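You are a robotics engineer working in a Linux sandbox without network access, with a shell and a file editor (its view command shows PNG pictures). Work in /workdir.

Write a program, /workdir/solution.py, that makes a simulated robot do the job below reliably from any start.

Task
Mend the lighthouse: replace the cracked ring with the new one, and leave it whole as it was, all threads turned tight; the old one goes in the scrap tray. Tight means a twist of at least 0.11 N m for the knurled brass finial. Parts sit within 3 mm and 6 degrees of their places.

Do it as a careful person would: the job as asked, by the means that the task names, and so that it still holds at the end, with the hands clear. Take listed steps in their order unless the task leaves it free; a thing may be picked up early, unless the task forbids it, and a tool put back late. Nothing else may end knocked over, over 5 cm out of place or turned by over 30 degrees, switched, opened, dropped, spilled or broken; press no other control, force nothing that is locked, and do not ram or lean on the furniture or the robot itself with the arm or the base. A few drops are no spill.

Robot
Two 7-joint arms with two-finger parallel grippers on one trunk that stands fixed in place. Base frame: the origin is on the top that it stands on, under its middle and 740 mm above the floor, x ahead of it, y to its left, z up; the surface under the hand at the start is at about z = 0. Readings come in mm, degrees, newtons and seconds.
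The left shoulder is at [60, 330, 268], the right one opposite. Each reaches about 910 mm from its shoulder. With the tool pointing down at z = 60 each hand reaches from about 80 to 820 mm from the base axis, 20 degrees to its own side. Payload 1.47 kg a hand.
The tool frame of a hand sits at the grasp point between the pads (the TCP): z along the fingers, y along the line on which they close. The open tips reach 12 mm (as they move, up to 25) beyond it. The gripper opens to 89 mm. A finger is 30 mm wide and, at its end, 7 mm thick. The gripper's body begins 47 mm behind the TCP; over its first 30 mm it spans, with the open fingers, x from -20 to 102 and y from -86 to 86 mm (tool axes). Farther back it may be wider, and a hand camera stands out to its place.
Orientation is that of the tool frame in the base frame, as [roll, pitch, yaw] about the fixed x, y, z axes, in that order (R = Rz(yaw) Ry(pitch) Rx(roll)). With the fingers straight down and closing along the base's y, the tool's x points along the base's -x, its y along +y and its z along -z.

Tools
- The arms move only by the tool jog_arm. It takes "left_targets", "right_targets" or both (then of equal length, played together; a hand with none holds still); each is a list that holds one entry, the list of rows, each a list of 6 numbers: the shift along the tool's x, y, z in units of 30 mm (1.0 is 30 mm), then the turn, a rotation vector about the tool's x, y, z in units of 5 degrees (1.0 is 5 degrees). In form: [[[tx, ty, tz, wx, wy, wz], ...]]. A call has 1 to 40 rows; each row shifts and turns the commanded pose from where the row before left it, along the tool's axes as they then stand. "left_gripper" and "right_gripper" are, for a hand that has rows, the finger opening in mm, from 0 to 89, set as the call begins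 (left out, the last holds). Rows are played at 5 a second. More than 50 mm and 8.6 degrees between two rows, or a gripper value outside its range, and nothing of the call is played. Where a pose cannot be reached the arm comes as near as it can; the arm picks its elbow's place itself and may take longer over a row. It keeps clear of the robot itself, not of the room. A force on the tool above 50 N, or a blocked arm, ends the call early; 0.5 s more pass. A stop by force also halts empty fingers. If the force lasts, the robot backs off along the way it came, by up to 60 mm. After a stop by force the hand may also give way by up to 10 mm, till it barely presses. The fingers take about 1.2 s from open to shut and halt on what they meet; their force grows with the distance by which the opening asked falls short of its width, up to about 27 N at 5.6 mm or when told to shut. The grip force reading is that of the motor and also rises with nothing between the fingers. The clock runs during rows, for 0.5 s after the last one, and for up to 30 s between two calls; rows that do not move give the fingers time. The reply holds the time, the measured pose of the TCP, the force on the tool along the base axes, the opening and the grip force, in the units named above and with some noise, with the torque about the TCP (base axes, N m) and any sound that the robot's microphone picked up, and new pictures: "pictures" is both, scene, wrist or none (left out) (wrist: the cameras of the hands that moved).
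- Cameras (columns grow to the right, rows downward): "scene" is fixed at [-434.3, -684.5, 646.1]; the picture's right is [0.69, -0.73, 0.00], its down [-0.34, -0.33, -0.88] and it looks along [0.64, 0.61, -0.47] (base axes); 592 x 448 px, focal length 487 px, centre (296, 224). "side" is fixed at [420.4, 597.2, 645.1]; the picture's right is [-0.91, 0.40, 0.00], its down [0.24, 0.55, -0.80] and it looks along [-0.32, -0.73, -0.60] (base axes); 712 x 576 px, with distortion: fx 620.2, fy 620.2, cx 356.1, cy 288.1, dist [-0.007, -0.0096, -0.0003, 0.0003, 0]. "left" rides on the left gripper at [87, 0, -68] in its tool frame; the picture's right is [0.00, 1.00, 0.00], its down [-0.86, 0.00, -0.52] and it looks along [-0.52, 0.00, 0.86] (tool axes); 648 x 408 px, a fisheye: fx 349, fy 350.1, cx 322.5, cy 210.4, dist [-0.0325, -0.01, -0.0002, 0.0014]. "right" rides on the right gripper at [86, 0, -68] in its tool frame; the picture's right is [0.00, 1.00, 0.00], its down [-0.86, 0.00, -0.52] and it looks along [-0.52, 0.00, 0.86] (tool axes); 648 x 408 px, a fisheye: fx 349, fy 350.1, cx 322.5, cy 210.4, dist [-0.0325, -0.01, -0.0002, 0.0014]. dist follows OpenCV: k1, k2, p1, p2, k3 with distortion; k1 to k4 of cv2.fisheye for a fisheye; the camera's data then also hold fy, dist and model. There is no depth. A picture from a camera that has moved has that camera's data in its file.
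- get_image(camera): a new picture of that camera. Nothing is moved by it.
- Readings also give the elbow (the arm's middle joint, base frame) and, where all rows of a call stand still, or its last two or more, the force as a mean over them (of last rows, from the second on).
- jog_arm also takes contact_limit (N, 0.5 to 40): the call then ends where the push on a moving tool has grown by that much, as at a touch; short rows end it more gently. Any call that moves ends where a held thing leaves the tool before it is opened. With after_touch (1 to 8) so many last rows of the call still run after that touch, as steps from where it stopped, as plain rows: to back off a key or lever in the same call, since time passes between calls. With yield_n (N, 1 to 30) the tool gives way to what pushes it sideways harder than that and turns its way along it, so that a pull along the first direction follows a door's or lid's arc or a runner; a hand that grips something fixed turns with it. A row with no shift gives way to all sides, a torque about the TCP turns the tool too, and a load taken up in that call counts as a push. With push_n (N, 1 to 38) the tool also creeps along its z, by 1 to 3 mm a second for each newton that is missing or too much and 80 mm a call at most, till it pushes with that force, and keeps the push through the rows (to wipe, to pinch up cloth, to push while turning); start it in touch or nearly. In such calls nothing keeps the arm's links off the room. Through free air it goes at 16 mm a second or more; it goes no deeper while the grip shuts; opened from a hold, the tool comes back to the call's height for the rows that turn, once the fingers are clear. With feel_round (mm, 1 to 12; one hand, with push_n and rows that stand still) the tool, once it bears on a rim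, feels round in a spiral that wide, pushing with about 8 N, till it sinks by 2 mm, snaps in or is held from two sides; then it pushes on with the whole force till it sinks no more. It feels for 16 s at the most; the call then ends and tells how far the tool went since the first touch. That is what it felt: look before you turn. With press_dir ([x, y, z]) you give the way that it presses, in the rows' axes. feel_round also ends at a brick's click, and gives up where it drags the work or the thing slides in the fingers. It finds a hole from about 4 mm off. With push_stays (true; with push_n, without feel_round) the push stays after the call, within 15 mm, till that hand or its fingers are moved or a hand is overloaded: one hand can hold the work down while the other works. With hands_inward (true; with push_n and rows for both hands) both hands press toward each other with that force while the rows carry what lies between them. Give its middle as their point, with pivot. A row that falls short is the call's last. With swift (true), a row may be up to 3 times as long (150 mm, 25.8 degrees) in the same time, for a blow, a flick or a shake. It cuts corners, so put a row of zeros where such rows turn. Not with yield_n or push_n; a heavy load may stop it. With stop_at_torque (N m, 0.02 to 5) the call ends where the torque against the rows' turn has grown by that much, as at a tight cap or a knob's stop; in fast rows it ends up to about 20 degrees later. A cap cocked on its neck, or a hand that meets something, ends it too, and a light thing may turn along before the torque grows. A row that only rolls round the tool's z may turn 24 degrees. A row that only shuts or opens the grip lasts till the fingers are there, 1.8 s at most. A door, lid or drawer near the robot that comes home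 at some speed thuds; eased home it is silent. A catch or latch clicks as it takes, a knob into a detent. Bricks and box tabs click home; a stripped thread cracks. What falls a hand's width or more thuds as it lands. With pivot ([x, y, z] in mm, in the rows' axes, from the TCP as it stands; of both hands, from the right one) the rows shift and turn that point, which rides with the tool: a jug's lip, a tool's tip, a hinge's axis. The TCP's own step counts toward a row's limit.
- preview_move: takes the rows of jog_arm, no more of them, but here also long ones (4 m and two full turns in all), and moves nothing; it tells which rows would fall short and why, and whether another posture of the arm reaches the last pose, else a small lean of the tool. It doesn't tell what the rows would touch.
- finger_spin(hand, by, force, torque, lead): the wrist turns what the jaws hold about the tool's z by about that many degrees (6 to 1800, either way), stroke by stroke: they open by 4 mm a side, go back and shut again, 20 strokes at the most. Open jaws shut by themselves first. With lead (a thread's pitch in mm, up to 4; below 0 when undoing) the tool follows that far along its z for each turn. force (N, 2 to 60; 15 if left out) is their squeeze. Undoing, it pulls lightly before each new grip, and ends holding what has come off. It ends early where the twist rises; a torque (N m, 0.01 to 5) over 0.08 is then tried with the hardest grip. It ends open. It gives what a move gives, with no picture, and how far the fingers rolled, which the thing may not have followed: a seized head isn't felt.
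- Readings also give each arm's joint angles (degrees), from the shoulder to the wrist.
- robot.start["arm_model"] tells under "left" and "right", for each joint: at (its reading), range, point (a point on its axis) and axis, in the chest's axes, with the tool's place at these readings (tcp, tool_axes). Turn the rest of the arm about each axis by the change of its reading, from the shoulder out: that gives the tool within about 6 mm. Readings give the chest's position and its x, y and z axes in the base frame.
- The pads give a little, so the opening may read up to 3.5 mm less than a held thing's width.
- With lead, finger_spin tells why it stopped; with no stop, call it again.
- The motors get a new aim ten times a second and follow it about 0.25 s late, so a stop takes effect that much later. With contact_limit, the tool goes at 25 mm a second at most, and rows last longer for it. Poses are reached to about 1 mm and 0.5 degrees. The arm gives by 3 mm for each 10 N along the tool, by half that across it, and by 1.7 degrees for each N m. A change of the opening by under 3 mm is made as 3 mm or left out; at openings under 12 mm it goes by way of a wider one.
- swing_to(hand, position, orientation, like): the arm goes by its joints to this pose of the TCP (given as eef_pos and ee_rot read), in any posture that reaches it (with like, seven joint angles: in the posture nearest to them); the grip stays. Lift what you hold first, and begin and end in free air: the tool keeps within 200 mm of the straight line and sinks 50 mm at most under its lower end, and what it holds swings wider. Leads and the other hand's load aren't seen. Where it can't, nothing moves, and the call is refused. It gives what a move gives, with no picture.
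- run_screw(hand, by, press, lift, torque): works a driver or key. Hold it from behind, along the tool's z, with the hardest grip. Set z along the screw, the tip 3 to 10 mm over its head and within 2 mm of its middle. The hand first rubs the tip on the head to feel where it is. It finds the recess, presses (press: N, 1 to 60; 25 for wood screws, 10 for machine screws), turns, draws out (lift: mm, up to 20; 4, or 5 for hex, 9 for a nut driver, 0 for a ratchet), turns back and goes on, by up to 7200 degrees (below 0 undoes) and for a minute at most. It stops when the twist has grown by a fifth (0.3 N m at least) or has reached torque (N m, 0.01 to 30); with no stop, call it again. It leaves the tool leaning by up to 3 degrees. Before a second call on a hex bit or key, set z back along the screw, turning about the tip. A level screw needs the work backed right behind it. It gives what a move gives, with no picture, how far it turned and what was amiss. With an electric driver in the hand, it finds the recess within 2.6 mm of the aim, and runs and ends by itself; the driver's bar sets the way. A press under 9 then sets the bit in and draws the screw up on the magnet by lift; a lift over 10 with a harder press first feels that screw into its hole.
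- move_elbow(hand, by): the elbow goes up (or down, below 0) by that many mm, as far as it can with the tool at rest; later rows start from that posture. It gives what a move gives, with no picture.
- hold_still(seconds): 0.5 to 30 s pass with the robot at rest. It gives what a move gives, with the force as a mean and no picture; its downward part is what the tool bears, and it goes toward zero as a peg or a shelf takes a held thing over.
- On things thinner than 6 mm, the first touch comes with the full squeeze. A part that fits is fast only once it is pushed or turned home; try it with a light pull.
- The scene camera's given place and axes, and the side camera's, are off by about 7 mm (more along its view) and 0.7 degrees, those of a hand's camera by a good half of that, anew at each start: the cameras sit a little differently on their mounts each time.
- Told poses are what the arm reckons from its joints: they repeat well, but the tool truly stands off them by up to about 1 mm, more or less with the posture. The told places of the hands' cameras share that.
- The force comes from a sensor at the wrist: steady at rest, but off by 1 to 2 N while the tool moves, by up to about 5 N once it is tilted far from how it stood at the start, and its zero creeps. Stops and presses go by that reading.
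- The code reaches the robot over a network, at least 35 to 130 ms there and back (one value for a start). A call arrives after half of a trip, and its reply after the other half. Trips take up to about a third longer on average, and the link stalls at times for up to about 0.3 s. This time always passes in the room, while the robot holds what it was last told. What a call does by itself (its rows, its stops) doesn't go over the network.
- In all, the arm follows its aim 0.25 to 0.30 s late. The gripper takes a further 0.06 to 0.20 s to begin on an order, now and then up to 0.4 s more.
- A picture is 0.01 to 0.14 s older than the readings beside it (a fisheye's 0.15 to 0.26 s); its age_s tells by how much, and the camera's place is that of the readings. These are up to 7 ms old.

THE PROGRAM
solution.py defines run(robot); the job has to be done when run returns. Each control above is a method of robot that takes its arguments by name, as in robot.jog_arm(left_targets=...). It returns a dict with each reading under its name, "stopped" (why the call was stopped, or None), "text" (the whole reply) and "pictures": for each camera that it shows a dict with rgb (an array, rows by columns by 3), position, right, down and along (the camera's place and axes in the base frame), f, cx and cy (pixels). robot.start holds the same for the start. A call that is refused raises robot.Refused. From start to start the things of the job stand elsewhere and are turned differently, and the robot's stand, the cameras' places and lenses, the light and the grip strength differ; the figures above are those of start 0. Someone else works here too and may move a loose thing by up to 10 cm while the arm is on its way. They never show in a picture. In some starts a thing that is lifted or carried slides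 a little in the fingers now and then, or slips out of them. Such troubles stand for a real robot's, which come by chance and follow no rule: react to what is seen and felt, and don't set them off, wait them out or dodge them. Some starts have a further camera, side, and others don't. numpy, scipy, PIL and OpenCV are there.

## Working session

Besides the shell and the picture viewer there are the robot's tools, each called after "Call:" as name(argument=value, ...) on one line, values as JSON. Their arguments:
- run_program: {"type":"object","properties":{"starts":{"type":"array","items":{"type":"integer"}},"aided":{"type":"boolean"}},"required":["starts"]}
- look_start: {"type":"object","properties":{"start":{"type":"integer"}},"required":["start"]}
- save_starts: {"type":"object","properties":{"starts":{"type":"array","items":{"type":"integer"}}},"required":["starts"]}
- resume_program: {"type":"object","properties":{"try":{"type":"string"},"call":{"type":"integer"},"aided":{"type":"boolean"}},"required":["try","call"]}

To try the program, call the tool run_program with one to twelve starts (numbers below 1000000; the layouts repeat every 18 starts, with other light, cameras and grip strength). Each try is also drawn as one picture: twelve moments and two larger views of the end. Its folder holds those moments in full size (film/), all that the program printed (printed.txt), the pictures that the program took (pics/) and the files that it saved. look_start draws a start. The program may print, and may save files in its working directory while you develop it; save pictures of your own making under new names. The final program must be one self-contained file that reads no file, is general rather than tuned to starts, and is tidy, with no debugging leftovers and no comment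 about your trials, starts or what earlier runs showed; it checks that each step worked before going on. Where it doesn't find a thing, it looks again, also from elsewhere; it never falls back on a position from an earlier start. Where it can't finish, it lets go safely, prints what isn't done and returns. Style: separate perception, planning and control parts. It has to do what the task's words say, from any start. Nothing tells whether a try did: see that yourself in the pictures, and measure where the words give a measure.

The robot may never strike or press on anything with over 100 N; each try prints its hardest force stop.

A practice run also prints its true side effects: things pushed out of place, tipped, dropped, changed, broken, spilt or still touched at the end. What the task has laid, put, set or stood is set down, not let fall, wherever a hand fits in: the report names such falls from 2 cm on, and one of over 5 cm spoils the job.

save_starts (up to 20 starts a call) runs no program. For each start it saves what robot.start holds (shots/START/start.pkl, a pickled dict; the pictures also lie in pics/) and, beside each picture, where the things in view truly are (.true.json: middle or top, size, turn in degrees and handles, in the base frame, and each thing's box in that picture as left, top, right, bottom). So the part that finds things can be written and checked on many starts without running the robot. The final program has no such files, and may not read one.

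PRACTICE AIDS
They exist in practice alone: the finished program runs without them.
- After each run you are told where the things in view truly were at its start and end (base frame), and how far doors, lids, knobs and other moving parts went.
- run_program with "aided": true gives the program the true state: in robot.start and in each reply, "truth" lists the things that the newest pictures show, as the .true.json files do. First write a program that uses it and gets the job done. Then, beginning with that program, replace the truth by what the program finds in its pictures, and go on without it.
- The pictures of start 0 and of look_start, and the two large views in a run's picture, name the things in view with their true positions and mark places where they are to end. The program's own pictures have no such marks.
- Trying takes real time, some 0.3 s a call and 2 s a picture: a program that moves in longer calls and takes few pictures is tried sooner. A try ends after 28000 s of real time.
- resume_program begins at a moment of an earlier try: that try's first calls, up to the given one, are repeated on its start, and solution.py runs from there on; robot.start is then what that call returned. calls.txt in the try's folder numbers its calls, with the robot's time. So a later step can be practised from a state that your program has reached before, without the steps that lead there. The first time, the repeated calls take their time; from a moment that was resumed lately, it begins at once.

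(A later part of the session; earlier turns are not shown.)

```bash
cd /workdir && grep -h -B2 "^PRINT.*has left the fingers" runs/02[2-9]*/log.txt runs/03[0-26]*/log.txt runs/040*/log.txt | sed 's/ J \[[^]]*\] E \[[^]]*\]//' | cut -c1-200
```

```text
136 272.5 r go<trim [389.9, 141.1, 131.4] [180.0, 0.2, 55.1] F [0.1, -0.1, -0.3] T 0.01 op 58.0 27.8 J7 20.0 
137 274.4 r feel<go_in [390.5, 140.5, 97.1] [-180.0, 0.4, 54.5] F [0.1, -0.1, -0.4] T 0.0 op 35.9 1.8 J7 21.7 stopped in row 8 (right hand): the held thing left the tool; the comma heard: thud
PRINT Trying again: the gallery has left the fingers.
--
159 313.6 l wait<relieve<slide<come_out [188.9, -92.3, 99.3] [-179.8, -29.9, -73.2] F [-0.4, -0.1, -0.6] T 0.03 op 52.1 27.3 
160 316.3 l feel<slide [188.8, -92.6, 127.1] [179.7, -30.0, -73.0] F [-0.2, 0.1, 0.3] T 0.01 op 31.2 1.4 stopped in row 12 (left hand): the held thing left the tool; the comma
PRINT Trying again: the cracked ring has left the fingers.
--
403 663.2 l set_fingers<take<fetch [292.4, 60.2, 27.7] [180.0, 0.1, -49.2] F [0.1, -0.1, 0.5] T 0.01 op 22.8 27.9 
404 664.6 l go<come_out [290.6, 60.7, 132.1] [-180.0, -0.4, -49.2] F [0.1, -0.1, 0.4] T 0.0 op 0.0 15.4 stopped in row 5 (left hand): the held thing left the tool; the comman
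PRINT Trying again: the finial has left the fingers.
--
   plan best<park<bring 144 0.1s ['l [330. -80.] roll 100 tilt 20 sw 0.0 c 6.1+0.0'] 0
177 349.8 l go<travel [361.7, -49.4, 138.9] [179.9, 19.8, 43.1] F [-0.1, -0.6, -0.5] T -0.02 op 47.5 22.8 
PRINT Trying again: the new ring has left the fingers.
--
153 303.9 l wait<relieve<come_out<take [186.9, -91.6, 81.7] [-179.8, -30.0, -73.1] F [-0.8, 0.2, 0.3] T 0.06 op 51.5 24.5 
154 306.7 l feel<slide [187.3, -91.4, 127.5] [179.9, -30.0, -72.8] F [-0.4, 1.1, -0.9] T 0.02 op 43.7 22.2 stopped in row 11 (left hand): the force on the tool changed by as muc
PRINT Trying again: the cracked ring has left the fingers.
--
212 394.0 l set_fingers<take<fetch [100.9, -10.7, 29.9] [-179.7, -29.7, -164.5] F [-0.4, -0.2, -0.9] T -0.01 op 52.4 27.3 
213 395.6 l go<come_out [152.4, 2.4, 120.0] [-180.0, -29.7, -164.5] F [-0.6, -0.2, -0.9] T 0.0 op 12.4 1.4 stopped in row 5 (left hand): the held thing left the tool; the comman
PRINT Trying again: the new ring has left the fingers.
--
358 594.9 r set_fingers<take<fetch [279.7, -45.9, 27.3] [-179.6, 0.1, 52.4] F [0.2, -0.3, 0.1] T 0.0 op 22.8 28.2 
359 596.6 r go<come_out [279.0, -46.3, 133.2] [179.7, 0.2, 52.4] F [0.4, -0.1, -0.1] T 0.01 op 0.0 11.7 stopped in row 6 (right hand): the held thing left the tool; the comma heard: thud
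PRINT Trying again: the finial has left the fingers.
--
552 835.0 l set_fingers<take<fetch [331.0, 105.7, 29.4] [180.0, -29.8, -90.4] F [0.1, -0.1, -0.1] T 0.08 op 51.9 27.8 
553 836.5 l go<come_out [333.1, 158.5, 120.2] [179.8, -29.7, -90.5] F [-0.1, -0.2, -0.4] T 0.05 op 11.1 1.1 stopped in row 5 (left hand): the held thing left the tool; the comman
PRINT Trying again: the new ring has left the fingers.
--
229 400.8 l set_fingers<take<fetch [464.6, 242.1, 30.3] [-180.0, -30.0, -53.0] F [0.5, 0.1, -0.1] T -0.02 op 52.0 27.5 
230 402.4 l go<come_out [432.6, 284.5, 119.3] [-179.8, -30.0, -52.9] F [0.2, -0.2, -0.1] T 0.0 op 25.2 1.5 stopped in row 6 (left hand): the held thing left the tool; the comman
PRINT Trying again: the cracked ring has left the fingers.
--
200 380.9 l set_fingers<take<fetch [115.1, 68.1, 29.8] [179.9, -29.9, 179.7] F [0.1, -0.4, -0.1] T -0.01 op 52.0 26.8 
201 382.8 l go<come_out [167.4, 68.0, 120.1] [179.9, -29.9, 179.7] F [0.3, -0.2, -0.3] T -0.02 op 32.3 1.5 stopped in row 6 (left hand): the held thing left the tool; the comman
PRINT Trying again: the new ring has left the fingers.
--
162 303.0 l wait<relieve<slide<come_out [188.2, -91.6, 86.2] [179.9, -29.7, -73.3] F [-0.5, -0.4, -1.6] T 0.01 op 52.0 27.4 
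163 308.2 l feel<slide [187.9, -91.0, 144.4] [-179.7, -30.1, -73.2] F [-0.1, -0.1, -0.7] T -0.01 op 29.2 1.4 stopped in row 25 (left hand): the held thing left the tool; the comma
PRINT Trying again: the cracked ring has left the fingers.
--
75 168.5 l wait<relieve<come_out<take [240.3, -49.2, 176.9] [-179.7, -0.2, 24.9] F [0.0, 0.7, -0.6] T 0.0 op 22.8 25.9 
76 170.1 l feel<slide [240.5, -48.7, 198.4] [179.8, -0.4, 25.0] F [-0.2, 0.0, -0.2] T 0.0 op 19.9 0.0 stopped in row 7 (left hand): the held thing left the tool; the comman
PRINT Trying again: the finial has left the fingers.
--
215 416.6 r set_fingers<shut_on<take [254.3, 24.5, 30.2] [-179.6, -30.0, 162.4] F [0.2, -0.6, 0.3] T -0.02 op 52.1 26.3 
216 418.1 r go<come_out [254.5, 24.0, 120.7] [179.6, -30.2, 162.7] F [0.0, -0.3, 0.7] T 0.0 op 21.7 2.0 stopped in row 5 (right hand): the held thing left the tool; the comma
PRINT Trying again: the new ring has left the fingers.
--
167 328.1 l wait<relieve<slide<come_out [187.1, -91.9, 136.2] [180.0, -29.8, -73.1] F [-0.3, 0.2, -1.2] T 0.06 op 51.9 27.8 
168 330.0 l feel<slide [186.9, -92.0, 155.4] [180.0, -29.9, -73.1] F [-0.2, 0.0, -0.3] T 0.05 op 28.8 1.6 stopped in row 8 (left hand): the held thing left the tool; the comman
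PRINT Trying again: the cracked ring has left the fingers.
--
322 570.6 l set_fingers<shut_on<take [389.3, -18.7, 27.9] [-179.6, -0.1, -47.0] F [-0.3, 0.2, -0.1] T -0.01 op 22.7 17.6 
323 572.0 l go<come_out [389.6, -18.4, 132.1] [179.9, 0.1, -47.0] F [-0.2, 0.2, -0.2] T -0.02 op 20.5 0.0 stopped in row 5 (left hand): the held thing left the tool; the comman
PRINT Trying again: the finial has left the fingers.
--
   plan best<put<deliver<bring 3 0.1s ['r [240. 150.] roll 60 tilt -30 sw 0.0 c 0.3+0.0'] 0
287 529.7 r go<travel [243.6, 46.2, 177.4] [-180.0, -29.7, 124.0] F [0.0, -0.3, 0.0] T -0.02 op 22.8 1.8 stopped in row 7 (right hand): the held thing left the tool; the comma
PRINT Trying again: the new ring has left the fingers.
```

```bash
cd /workdir && cat dev/drop.py; grep -h -B1 "^PRINT.*finial has left the fingers" runs/03[3-5]*/log.txt | sed 's/ J \[[^]]*\] E \[[^]]*\]//' | grep -v "^--\|PRINT" | cut -c1-110; sed -n 318,326p runs/040_start185/calls.txt
```

```text
# ---------------- dev: let parts fall on purpose, to exercise the recovery ----------------
import os, re
_START = int(re.search(r'start(\d+)', os.getcwd()).group(1))
_PLANS = [
    {('finial', 'table'): (-45, 90), ('lantern', 'rod'): (-58, 70)},
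    {('lantern', 'table'): (-60, 70), ('new ring', 'rod'): (25, 80)},
    {('roof', 'table'): (-60, 90), ('finial', 'rod'): (-45, 90)},
    {('gallery', 'table'): (-60, 80), ('cracked ring', 'tray'): (25, 90)},
]
_DROPS = dict(_PLANS[_START % len(_PLANS)])
_deliver0 = Job.deliver
def _deliver(self, arm, where):
    key = (arm.part.name, where)
    if key in _DROPS:
        tilt, z = _DROPS.pop(key)
        visit = self.planner.park(arm, arm.part, True)
        self.travel(visit)
        s = arm.stance
        for az in sorted(arm.bearing(s.point) + np.arange(-140, 141, 20), key=lambda a: abs(a - s.az)):
            goal = Stance(at(visit.place, z), az, tilt); pts = goal.point + hand_points(89) @ goal.frame.T
            mid = replace(goal, point=at(visit.place, 200))
            if min(b.distance(pts).min() for b in self.scene.blocks()) > 25 and read_plan(self.scene.room(), pts).min() > 20 and arm.reaches([s.at_height(200), mid, goal]):
                arm.go([s.at_height(200), mid, goal]); break
        print('DROP', key, arm.stance.tilt)
        arm.way_out = arm.stance.at_height(200)
        try: arm.set_fingers(85)
        finally: arm.wait(2)
    return _deliver0(self, arm, where)
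Job.deliver = _deliver
84 192.4 r wait<bring [239.0, 10.8, 60.3] [-179.3, -54.9, 101.1] F [-0.3, 0.7, 0.4] T -0.04 op 84.8 0.0 
353 618.2 r wait<bring [279.9, -46.3, 90.3] [-179.8, -44.9, 52.6] F [-0.4, -0.5, 0.5] T -0.03 op 84.8 0.0 
78 175.1 l wait<bring [439.5, 29.5, 59.7] [-179.8, -54.8, -38.3] F [0.0, -0.3, 0.4] T 0.02 op 84.3 0.0 
420 807.0 l wait<bring [199.5, 29.6, 90.0] [179.9, -45.1, -64.8] F [0.1, -0.3, -0.2] T 0.01 op 85.2 0.0 
79 176.4 l wait<bring [440.5, 10.1, 59.7] [-179.7, -54.8, -40.4] F [-0.2, -0.2, 0.1] T 0.0 op 84.3 0.1 
462 818.0 l go<travel [264.0, 39.5, 345.2] [-179.9, 0.1, -8.0] F [0.1, 0.3, -0.1] T 0.01 op 20.3 0.1 stopped i
101 206.1 r wait<bring [259.8, -49.9, 59.8] [179.8, -54.9, 54.6] F [0.2, 0.1, -0.1] T 0.01 op 85.3 0.1 
444 741.3 l go<come_out [329.7, 40.4, 129.4] [179.9, 0.0, -47.3] F [-0.2, 0.0, 0.4] T 0.0 op 19.2 0.0 stopped 
399 680.4 r wait<bring [289.7, 76.3, 90.5] [-179.8, -44.7, 60.2] F [0.5, 0.6, -1.3] T 0.01 op 85.3 0.0 
83 189.6 l wait<bring [289.9, 60.3, 59.6] [-179.7, -54.7, -50.3] F [0.8, 1.3, 0.7] T -0.2 op 85.2 0.1 
77 170.4 l wait<bring [439.6, 9.7, 90.8] [180.0, -45.0, -40.3] F [-0.1, 0.0, 0.4] T 0.0 op 84.3 0.0 
84 181.2 l wait<bring [439.2, 88.8, 89.9] [-179.9, -44.8, -32.4] F [1.0, -0.4, -0.1] T -0.03 op 85.2 0.1 
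498 813.6 r wait<bring [238.8, 10.7, 89.6] [-179.9, -45.4, 62.3] F [0.0, 0.1, 0.6] T -0.02 op 85.3 0.1 
511 859.9 l go<come_out [289.7, 61.3, 132.1] [179.6, 0.2, -49.7] F [0.7, -0.3, 0.6] T 0.0 op 19.1 0.1 stopped 
318 566.7 s jog_arm
319 567.8 s hold_still
320 567.9 s get_image
321 569.2 s jog_arm
322 570.6 s jog_arm
323 572.0 s jog_arm
324 573.5 s jog_arm
325 574.7 s jog_arm
326 575.1 s preview_move
```

```bash
cd /workdir && ls && cat build.sh && wc -l src/*.py && diff <(cat dev/src_ctx10/*.py) <(cat src/*.py) | head -150
```

```text
build.sh
cx.sh
dev
lg.sh
pics
runs
shots
solution.py
src
start0
tools.py
v
#!/bin/bash
cd /workdir
python3 - "$@" <<'P'
import glob,sys
s='\n\n\n'.join(open(f).read().strip('\n') for f in sorted(glob.glob('src/[a-z]_*.py')))+'\n'
for extra in sys.argv[1:]: s+=open(f'dev/{extra}.py').read()
open('solution.py','w').write(s)
compile(s,'solution.py','exec')
print(len(s.split('\n')),'lines')
P
   62 src/a_head.py
  202 src/b_models.py
  499 src/c_see.py
  456 src/d_plan.py
  197 src/e_arm.py
  560 src/f_job.py
 1976 total
268a269,271
> CLIPPING = (246, 253)         # pixel values from which a channel may be and surely is overexposed
> 
> 
307a311,331
> def tint_of(rgb):
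>     return np.log(rgb) - np.log(rgb).mean(-1, keepdims=True)
> 
> 
> def commonest(rgb, weight):
>     """The colour round which most of the weight of these colours gathers."""
>     traits = np.column_stack([np.log(rgb).mean(1) / 0.15, tint_of(rgb) / 0.025])
>     seeds = traits[np.argsort(-weight)[:len(traits) // 2][::max(1, len(traits) // 60)]]
>     for _ in range(3):
>         votes = weight * np.exp(-0.5 * ((seeds[:, None] - traits) ** 2).sum(-1)) + 1e-30
>         seeds = votes @ traits / votes.sum(1, keepdims=True)
>     best = votes[np.argmax(votes.sum(1))]
>     return np.exp(best @ np.log(rgb) / best.sum())
> 
> 
> def unclipped(rgb, white):
>     """Colours with each overexposed channel raised till it stands as high over this white as any other."""
>     raised = white * (rgb / white).max(-1, keepdims=True)
>     return rgb + ramp(np.float32(rgb), *CLIPPING) * (raised - rgb)
> 
> 
314c338,339
<         self.white = self._table_colour()
---
>         white = self._table_colour()
>         self._relative = unclipped(rgb, white) / white
354,365c379,380
<         colours = np.log(np.maximum(sample(self.rgb, uv)[seen], 1.0))
<         level = colours.mean(1)
<         tint = colours - level[:, None]
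<         weight = (likely * unit(self.position - points)[..., 2] ** 2)[seen] * (level > np.log(80))
<         if self.camera.tint is not None:
<             weight *= np.exp(-((tint - self.camera.tint) ** 2).sum(1) / 0.05 ** 2)
<         traits = np.column_stack([level / 0.15, tint / 0.025])
<         seeds = traits[np.argsort(-weight)[:len(traits) // 2][::max(1, len(traits) // 60)]]
<         for _ in range(3):
<             votes = weight * np.exp(-0.5 * ((seeds[:, None] - traits) ** 2).sum(-1)) + 1e-30
<             seeds = votes @ traits / votes.sum(1, keepdims=True)
<         best = votes[np.argmax(votes.sum(1))]
---
>         rgb = np.maximum(sample(self.rgb, uv)[seen], 1.0)
>         weight = (likely * unit(self.position - points)[..., 2] ** 2)[seen] * (rgb.mean(1) > 60)
367,368c382,386
<             self.camera.tint = best @ tint / best.sum()
<         return np.float32(np.exp(best @ colours / best.sum()))
---
>             as_bright = np.exp(-(np.log(rgb / commonest(rgb, weight)).mean(1) / 0.25) ** 2)
>             self.camera.tint = tint_of(commonest(rgb, weight * as_bright * (rgb.max(1) < CLIPPING[0])))
>         rgb = unclipped(rgb, np.exp(self.camera.tint))
>         as_tinted = np.exp(-((tint_of(rgb) - self.camera.tint) ** 2).sum(1) / 0.05 ** 2)
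>         return np.float32(commonest(rgb, weight * as_tinted))
371c389
<         return cv2.GaussianBlur(self.rgb / self.white, (0, 0), blur)
---
>         return cv2.GaussianBlur(self._relative, (0, 0), blur)
```

```bash
cd /workdir && cat src/f_job.py
```

```text
# ======================================================================================
# Control: the job
# ======================================================================================

SEEN, SURE = 0.2, 0.55        # agreements: enough where a thing is expected, and where it is not
ATTEMPTS = 8                  # for each step
NUDGES = np.vstack([np.zeros((2, 3)), circle(1.0, n=4), circle(2.2, n=6), circle(4.0, n=10)])
WRINGING = ((0.09, 45), (0.125, 21), (0.15, 15), (0.15, 15))    # N m, and the turn within which each is due


class Job:
    """Does the steps in their order. Each step looks, acts and checks, and can be taken up again."""

    def __init__(self, robot):
        self.setbacks = (Trouble, robot.Refused, ValueError, cv2.error)     # the last two from fits to poor pictures
        self.arms = [Arm(robot, side) for side in SHOULDERS]
        self.scene = Scene()
        self.planner = Planner(self.scene, self.arms, self.can_do)
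        self.window_yaw = None    # of the cracked ring as it sat
        self.reseated = []        # parts that were taken off again because they sat high
        self.tight = False

    def steps(self):
        scene = self.scene
        return [(self.survey,)] \
            + [(self.bring, part, 'table') for part in reversed(scene.upper)] \
            + [(self.bring, scene.old, 'tray')] \
            + [(self.bring, part, 'rod') for part in [scene.new] + scene.upper] \
            + [(self.tighten,), (self.check_scrap,)]

    def attempt(self, step, *arguments):
        for _ in range(ATTEMPTS):
            try:
                self.back_off()
                return step(*arguments)
            except self.setbacks as trouble:
                print(f'Trying again: {trouble}.')
        raise Trouble('a step failed too often')

    def unfinished(self):
        scene = self.scene
        wanted = [(scene.old, 'tray', 'in the scrap tray')] \
            + [(part, 'rod', 'on the lighthouse') for part in [scene.new] + scene.upper]
        return [f'the {part.name} is not {words}' for part, where, words in wanted if part.where != where] \
            + ([] if self.tight else ['the finial has not been tightened'])

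    # ---- moving about

    def rest(self, arm):
        goal = self.planner.resting(arm)
        if np.linalg.norm(arm.origin - goal.point) > 10 or abs(arm.stance.az - goal.az) > 10:
            routes = list(self.planner.routes(arm, goal))
            arm.go(next(filter(arm.reaches, routes), routes[0]))
            arm.lift_elbow()

    def make_way_for(self, arm):
        for other in self.arms:
            if other is not arm:
                self.rest(other)

    def can_do(self, visit):
        self.make_way_for(visit.arm)
        stances = self.planner.route(visit.arm, visit.ready) + visit.stances()[1:]
        return visit.arm.reaches(stances + [stances[-1].at_height(max(LOW_WAY, visit.ready.point[2]))])

    @contextmanager
    def trying(self, visit):
        """Remember the visit if it goes wrong, so that the planner looks for another way."""
        self.planner.failed.append(visit)
        yield
        self.planner.failed.pop()

    def travel(self, visit, opening=None):
        self.make_way_for(visit.arm)
        with self.trying(visit):
            visit.arm.go(self.planner.route(visit.arm, visit.ready), None if visit.arm.part else opening)
        visit.arm.lift_elbow()

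    def back_off(self):
        """Bring a hand that is in among things back to free air; it lets go of what it has not taken."""
        for arm in self.arms:
            if arm.way_out is not None:
                if arm.part is None:
                    arm.set_fingers(max(arm.opening + 12, 36))
                self.come_out(arm)

    def come_out(self, arm):
        if arm.part and gap(arm.origin, self.scene.rock.place) < 25:
            arm.relieve()
            if not arm.slide(arm.way_out.point[2], 5.0):
                raise Trouble(f'the {arm.part.name} does not come off the rod')
        elif arm.part:
            arm.go([arm.stance.at_height(arm.way_out.point[2])])
        else:
            arm.go([replace(arm.stance, point=arm.way_out.point)])
        arm.way_out = None

    # ---- looking

    def look(self, arm):
        """A new picture; the hold of a held part is read from it, and the part is then left out."""
        view = arm.look()
        if arm.part:
            hold, score = (fit_slid if arm.part.kind is FINIAL else fit_held)(view, arm.hold)
            if score > 0.3:
                arm.hold = hold
            view.hide(arm.part.shape, *arm.hold.pose(view.origin, view.frame))
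        elif arm.origin[2] > 150:
            self.scene.table.add(view)
        return view

    def locate(self, view, thing, reach=16.0):
        """Renew the place of a thing from a picture that should show it; returns how far it has moved."""
        yaws = thing.yaw + np.arange(-30, 31, 10) if thing.lean % 180 else None
        seen = fit_resting([view], thing.shape, thing.place, reach, thing.lean, yaws)
        moved = gap(seen.place, thing.place)
        if seen.score < (SEEN if moved < 3 else SURE):
            if cover(view, thing.shape, thing.place) > 0.7 or hidden(view.position, thing.place):
                return 0.0
            thing.where = 'lost'
            raise Trouble(f'the {thing.name} is not where it was')
        thing.place, thing.yaw = seen.place, seen.yaw
        return moved

    def find(self, thing, views=()):
        """Look from one place after another till two pictures from different sides agree on the thing."""
        around = [] if thing.place is None else [thing.place + 70 * heading(a) for a in (0, 120, 240)]
        spots = [(spot, []) for spot in around + [at((300, y), 0) for y in (0, 260, -260, 520, -520)]]
        views, hints = list(views), []
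        others = self.scene.blocks([thing] + ([] if thing.kind is None else [self.scene.tray]))
        rests = thing.kind.rests if thing.shaken else [0]
        for _ in range(16):
            while spots and not views:
                spot, eyes = spots.pop(0)
                visit = self.planner.lookout(self.arms, spot, HIGH_WAY, eyes=eyes)
                if visit:
                    self.travel(visit, 89)
                    views.append(self.look(visit.arm))
            if not views:
                break
            view, doubts = views.pop(0), []
            for seen in search(view, thing.shape, rests):
                if seen.score < SURE or hidden(view.position, seen.place, others):
                    continue
                eyes = [eye for place, eye in hints if gap(seen.place, place) < 35]
                if any(parallax(seen.place, view.position, eye) > 10 for eye in eyes):
                    thing.where = 'tray' if self.scene.in_tray(seen.place) else 'table'
                    thing.place = at(seen.place, TRAY_FLOOR if thing.where == 'tray' else 0)
                    thing.yaw, thing.lean = seen.yaw, seen.lean
                    return
                hints.append((seen.place, view.position))
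                doubts.append((seen.place, eyes + [view.position]))
            spots = doubts + spots
        raise Trouble(f'the {thing.name} is nowhere to be seen')

    def find_on_rod(self, part):
        """Whether a part that went missing over the rod has slid down it."""
        rock = self.scene.rock
        if part.kind is None or part.place is None or gap(part.place, rock.place) > 25:
            return False
        for view in self.close_views(self.arms, rock.place, 200, 2):
            self.locate(view, rock)
            if fit_on_rod(view, part.shape, rock.place, part.kind.seat).score > 0.35:
                part.where, part.shaken = 'rod', False
                return True
        return False

    def close_views(self, arms, place, z, count):
        """Pictures of a place from one side after another."""
        eyes = []
        while len(eyes) < count:
            visit = self.planner.lookout(arms, place, z, (35, 70), eyes)
            if visit is None:
                return
            self.travel(visit, 89)
            eyes.append(visit.eye)
            yield self.look(visit.arm)

    def inspect(self, part):
        """See which way up a part lies that may have tipped over."""
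        visit = self.planner.lookout(self.arms, part.place, 120, (35, 70))
        if visit is None:
            raise Trouble(f'no hand gets near the {part.name}')
        self.calibrate(visit.arm)
        views = list(self.close_views([visit.arm], part.place, 120, 3))
        seen = fit_any_rest(views, part.shape, part.place, 20, part.kind.rests) if views else None
        if seen is None or seen.score < SEEN:
            part.where = 'lost'
            self.scene.shunned.append(Block(part.place, 20, 30))
            raise Trouble(f'the {part.name} does not show from close by')
        part.place, part.yaw, part.lean, part.shaken = seen.place, seen.yaw, seen.lean, bool(seen.lean)

    def recover(self, thing):
        if not self.find_on_rod(thing):
            self.find(thing)
            if thing.shaken:
                self.inspect(thing)

    def survey(self):
        """Bring both hands to rest and find the lighthouse, the tray and the new ring."""
        scene = self.scene
        leftward = sum(arm.origin[1] for arm in self.arms) > 0
        for arm in self.arms if leftward else self.arms[::-1]:
            self.rest(arm)
        views = [self.look(arm) for arm in self.arms]
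        for thing in (scene.rock, scene.tray, scene.new):
            if thing.where == 'lost':
                self.find(thing, views)
        visit = self.planner.lookout(self.arms, scene.rock.place, HIGH_WAY)
        if visit:
            self.travel(visit)
            self.locate(self.look(visit.arm), scene.rock, 30)

    def calibrate(self, arm):
        """Find how the hand's camera sits on its mount, from pictures of the lighthouse from all sides."""
        if arm.camera.calibrated:
            return
        rock, visit = self.scene.rock, self.planner.sweep([arm], +1)
        first = visit.ready.at_height(200)
        stops = [self.planner.lookout([arm], rock.place, z, (aside,)) for z, aside in ((310, 0), (200, 100))] \
            + [replace(visit, ready=replace(first, az=first.az + share * visit.sweep)) for share in (0, 1, 0.5)]
        views = []
        for stop in filter(None, stops):
            self.travel(stop, 89)
            views.append(self.look(arm))
        stack = [part.kind for part in self.scene.stack()]
        rock.where = 'lost'       # it is searched for anew if the pictures do not bear it out
        rock.place = calibrate(views, rock.place, stack[-2:] if FINIAL in stack else stack[-1:])
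        rock.where = 'table'

    def read_windows(self, ring):
        """The yaw of a ring's windows, from as many sides as it takes to be sure."""
        votes, on_rod = np.zeros(90), ring.where == 'rod'
        for view in self.close_views(self.arms, self.scene.place_of(ring), 185 if on_rod else 130, 4):
            self.locate(view, self.scene.rock if on_rod else ring)
            votes += window_votes(view, self.scene.place_of(ring))
            if window_yaw(votes) is not None:
                return window_yaw(votes)
        print(f'The windows of the {ring.name} could not be made out.')
        return 0.0

    # ---- taking and putting

    def holding(self):
        """The arm that holds a part, or None."""
        return next((arm for arm in self.arms if arm.part), None)

    def bring(self, part, where):
        """Get a part onto the table, into the tray or onto the rod, from wherever it is."""
        scene = self.scene
        for _ in range(16):
            if part.where == where:
                return
            arm = self.holding()
            lost = [thing for thing in [scene.rock, scene.tray] + scene.parts if thing.where == 'lost']
            if arm and (arm.part is not part or where == 'table'):
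                self.deliver(arm, 'table')
            elif lost:
                self.recover(lost[0])
            elif arm:
                self.deliver(arm, where)
            elif not self.fetch(part, where):
                self.make_room(part)
        raise Trouble(f'the {part.name} has not got to its place')

    def make_room(self, part):
        """Move away one of the loose parts that keep the fingers from this one, which may have leant on it."""
        if not any(self.fetch(other, 'table') for other in self.scene.neighbours(part)):
            raise Trouble(f'no hand can get at the {part.name}')
        self.deliver(self.holding(), 'table')
        if part.shaken:
            self.inspect(part)

    def fetch(self, part, where):
        """Take a part that is to go there; tells whether a hand could get at it."""
        scene = self.scene
        if part is scene.old and self.window_yaw is None:
            self.window_yaw = self.read_windows(part)
        visit, relaying = self.planner.pick(part, where)
        if visit and part is scene.new and where == 'rod' and not relaying:
            part.twist = self.read_windows(part) - self.window_yaw
            visit, relaying = self.planner.pick(part, where)
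        if visit is None:
            return False
        self.calibrate(visit.arm)
        visit.arm.relaying = relaying
        with self.trying(visit):
            self.take(visit, part)
        return True

    def deliver(self, arm, where):
        """Put the held part there, or else on the table to be taken anew."""
        part = arm.part
        visit = None if where == 'table' or arm.relaying else self.planner.put(arm, part, where)
        if visit is None:
            part.relays += where != 'table'
            visit, where = self.planner.park(arm, part, for_both=where != 'table'), 'table'
        with self.trying(visit):
            if where == 'rod':
                self.thread_on(visit)
            else:
                self.set_down(visit, where)

    def sight(self, view, part):
        """Where a part that is about to be taken stands. Glare may hide one on the rod; the fingers will tell."""
        if part.where != 'rod':
            self.locate(view, part)
            return part.place
        self.locate(view, self.scene.rock)
        seen = fit_on_rod(view, part.shape, self.scene.rock.place, part.kind.seat)
        high = seen.score > SEEN and seen.place[2] > part.kind.seat + 1.5
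        return at(self.scene.rock.place, seen.place[2] if high else part.kind.seat)

    def missed(self, part):
        """Note that a part is not where or not as the fingers expected it."""
        part.where, part.place, part.shaken = 'lost', at(self.scene.place_of(part), 0), True
        return Trouble(f'the fingers missed the {part.name}')

    def take(self, visit, part):
        """Go down round a part, grip it and lift it clear."""
        arm, kind = visit.arm, part.kind
        self.travel(visit, kind.width + kind.spare)
        place = self.sight(self.look(arm), part)
        if gap(place, visit.place) > 25:
            raise Trouble(f'the {part.name} has been moved')
        visit = make_visit(arm, place, part.where, visit.hold, visit.goal.az, visit.sweep)
        self.go_in(visit)
        if part.where != 'rod':
            self.locate(self.look(arm), part, 8)
            place = part.place
        if visit.sweep:
            hold = self.unscrew(visit)
        else:
            arm.trim(visit.hold.stance(place, visit.goal.az))
            hold = visit.hold.taken(place, arm.origin, arm.frame)
            if not arm.shut_on(kind):
                raise self.missed(part)
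        arm.part, arm.hold, arm.taken_at = part, hold, arm.stance.az
        part.where, part.lean = 'hand', 0.0
        self.come_out(arm)

    @staticmethod
    def go_in(visit):
        """From ready to the goal, slowly wherever the hand may touch something."""
        arm = visit.arm
        arm.trim(visit.ready, 2.0)
        arm.way_out = visit.ready
        if arm.feel(visit.goal) and arm.origin[2] > visit.goal.point[2] + 2.5:
            raise Trouble('the hand touched something on its way down')

    def let_go(self, arm, where, wider):
        arm.set_fingers(arm.part_with(where).kind.width + wider)
        self.come_out(arm)

    def set_down(self, visit, where):
        """Stand the held part on the table or in the tray."""
        arm, part, scene, place = visit.arm, visit.arm.part, self.scene, visit.place
        self.travel(visit)
        view = self.look(arm)
        if where == 'tray':
            if self.locate(view, scene.tray, 24) > 30:
                raise Trouble('the tray has been moved')
            place = at(scene.tray.place, TRAY_FLOOR)
        elif shows_something(view, place, 50):
            scene.shunned.append(Block(place, 30, 30))
            raise Trouble('the spot on the table is taken')
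        visit = make_visit(arm, place, where, arm.hold, visit.goal.az)
        self.go_in(replace(visit, goal=visit.goal.shifted((15 if part.shaken else 7) * UP)))
        if not arm.feel(visit.goal.shifted(-8 * UP), 1.2, 2.5):
            raise Trouble(f'the {part.name} met nothing to stand on')
        arm.relieve()
        self.let_go(arm, where, 11 if where == 'tray' else 16)
        if part.shaken:
            part.where = 'lost'
        else:
            self.locate(self.look(arm), part)

    def thread_on(self, visit):
        """Lower the held part over the rod onto its seat; the finial is started on its thread."""
        arm, part = visit.arm, visit.arm.part
        self.travel(visit)
        if not any(self.enter(visit, nudge) for nudge in NUDGES):
            arm.relaying = True
            raise Trouble(f'the {part.name} does not go onto the rod')
        if visit.sweep:
            self.catch_thread(visit)
            return
        seated = arm.height_for(part.kind.seat)
        if arm.slide(seated - 6, 1.2, 6.0) or arm.origin[2] > seated + 4:
            raise Trouble(f'the {part.name} does not come down on its seat')
        self.let_go(arm, 'rod', part.kind.spare)
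        if self.sight(self.look(arm), part)[2] > part.kind.seat + 3 and part not in self.reseated:
            self.reseated.append(part)
            self.fetch(part, 'rod')
            raise Trouble(f'the {part.name} did not look seated')

    def enter(self, visit, nudge):
        """Try to get the held part over the rod, this far beside the aim; tells whether it went on."""
        arm, part = visit.arm, visit.arm.part
        if not nudge.any():
            self.aim(arm, part, visit.goal.az)
        above = arm.hold.stance(at(self.scene.rock.place + nudge, ROD_TOP + 5), visit.goal.az)
        arm.way_out = above.shifted(19 * UP)
        arm.trim(above)
        arm.slide(arm.height_for(ROD_TOP - 12), 1.2, 4.0)
        depth = arm.height_for(ROD_TOP) - arm.origin[2]
        if visit.sweep:
            entered = depth > 1.5
        else:
            entered = depth > 8 and arm.slide(arm.height_for(part.kind.seat + 7), 5.0)
        if not entered:
            self.come_out(arm)
        return entered

    def aim(self, arm, part, az):
        """Hover over the rod till a picture shows the held part upright above it."""
        for _ in range(3):
            self.locate(self.look(arm), self.scene.rock)
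            if arm.relaying:
                raise Trouble(f'the {part.name} has slid in the fingers')
            ready = make_visit(arm, self.scene.seat(part), 'rod', arm.hold, az).ready
            if gap(ready.point, arm.origin) < 4 and abs(ready.tilt - arm.stance.tilt) < 3:
                return
            arm.go([ready])

    def check_scrap(self):
        """See that the cracked ring still lies in the tray."""
        scene = self.scene
        self.bring(scene.old, 'tray')
        visit = self.planner.lookout(self.arms, scene.tray.place, LOW_WAY)
        if visit:
            self.travel(visit, 89)
            view = self.look(visit.arm)
            if min(cover(view, thing.shape, thing.place) for thing in (scene.tray, scene.old)) < 0.4:
                scene.tray.where = scene.old.where = 'lost'
                raise Trouble('the tray or the cracked ring has been moved')

    # ---- the finial

    def roll_back(self, arm, goal):
        """Let go of the finial and bring the open hand round to where the next stroke begins."""
        if arm.opening < FINIAL.width + 8 or abs(goal.az - arm.stance.az) > 3:
            rise = goal.point[2] - arm.origin[2] + arm.push[2] / PUSH_STIFFNESS
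            arm.roll(goal.az - arm.stance.az, rise, FINIAL.width + 12)
        arm.trim(goal, 1.1)

    def stroke(self, arm, angle, **settings):
        """Grip the finial and turn it, never pulling, which would turn the lighthouse along.

        Tells whether a stop ended the turn.
        """
        stopped = arm.roll(angle, min(0.0, THREAD_PITCH * angle / 360), 0, **settings)
        if not arm.grips(FINIAL):
            arm.set_fingers(0)
        if not arm.grips(FINIAL):
            raise self.missed(self.scene.finial)
        return stopped

    @staticmethod
    def centred(arm, goal):
        """A hand that turns off the rod's axis is pulled aside by twice its error; this makes up for it."""
        pulled = np.hypot(*arm.push[:2]) > 1.5
        return goal.shifted(at(arm.origin - goal.point, 0) / 2) if pulled else goal

    @staticmethod
    def comes_off(arm):
        """Pull lightly at the gripped finial; tells whether it came up."""
        return arm.slide(arm.origin[2] + 7, 1.0, 4.0)

    def unscrew(self, visit):
        """Undo the finial stroke by stroke till it can be lifted; returns its hold."""
        arm, goal = visit.arm, visit.goal
        lead = THREAD_PITCH * visit.sweep / 360
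        for z in visit.place[2] + np.arange(0, 9.5, lead):
            self.roll_back(arm, goal.at_height(min(z, THREAD_START) + FINIAL.grip[1]))
            self.stroke(arm, visit.sweep)
            goal = self.centred(arm, goal)
            if z + lead > THREAD_START - 0.1:
                arm.set_fingers(FINIAL.squeeze)
                arm.relieve()
                hold = visit.hold.taken(at(goal.point, THREAD_START), arm.origin, arm.frame)
                if self.comes_off(arm):
                    return hold
        raise Trouble('the finial does not come off')

    def catch_thread(self, visit):
        """Give the held finial its first turn, and let go only if it then withstands a light pull."""
        arm = visit.arm
        arm.roll(visit.sweep, THREAD_PITCH * visit.sweep / 360, stop_at_torque=0.1)
        if self.comes_off(arm):
            arm.relaying = True
            raise Trouble('the finial has not caught its thread')
        self.let_go(arm, 'rod', 13)

    def tighten(self):
        """Run the finial down its thread till it bears, then turn it tight."""
        scene, finial = self.scene, self.scene.finial
        self.bring(finial, 'rod')
        if scene.rock.where == 'lost':
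            self.find(scene.rock)
        visit = self.planner.sweep([arm for arm in self.arms if arm.camera.calibrated], -1)
        arm = visit.arm
        self.travel(visit, FINIAL.width + 12)
        self.sight(self.look(arm), finial)
        visit = make_visit(arm, scene.seat(finial) - UP, 'rod', visit.hold, visit.goal.az, visit.sweep)
        self.go_in(visit)
        goal, twist, turns = visit.goal, 0.0, 0.0
        while turns < 8 and not twist:
            self.roll_back(arm, goal)
            bears = self.stroke(arm, visit.sweep, stop_at_torque=0.06)
            turns += max(goal.az - arm.stance.az, 45) / 360
            if bears:
                twist = self.wring(arm, goal)
            else:
                goal = self.centred(arm, goal)
        arm.set_fingers(FINIAL.width + 12)
        self.come_out(arm)
        if self.sight(self.look(arm), finial)[2] > FINIAL.seat + 2.5:
            raise Trouble('the finial has not come down on the roof')
        if twist <= TIGHT:
            raise Trouble('the finial does not get tight')
        print(f'The finial bore a twist of {twist} N m.')
        self.tight = True

    def wring(self, arm, goal):
        """Turn the finial on slowly against rising torques; returns the greatest that it bore."""
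        borne = 0.0
        for torque, angle in WRINGING:
            self.roll_back(arm, goal)
            if not self.stroke(arm, -angle, step=1.5, stop_at_torque=torque):
                return borne
            borne = torque
        # The hand springs back after a stop, so the last turn has none.
        self.roll_back(arm, goal)
        self.stroke(arm, -10, step=2.5)
        return borne

    def wind_up(self):
        """Set down whatever a hand still holds and bring both hands clear."""
        for arm in self.arms:
            try:
                if arm.part and arm.way_out and gap(arm.origin, self.scene.rock.place) < 25:
                    self.let_go(arm, 'rod', arm.part.kind.spare)
                if arm.part:
                    self.attempt(self.bring, arm.part, 'table')
                self.attempt(self.rest, arm)
            except self.setbacks as trouble:
                print(f'The {arm.side} hand could not be brought to rest: {trouble}.')


def run(robot):
    job = Job(robot)
    try:
        for step in job.steps():
            job.attempt(*step)
    except Trouble as trouble:
        print(f'Giving up: {trouble}.')
    job.wind_up()
    missing = job.unfinished()
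    print('Not done: ' + '; '.join(missing) + '.' if missing else 'The lighthouse is mended.')
```

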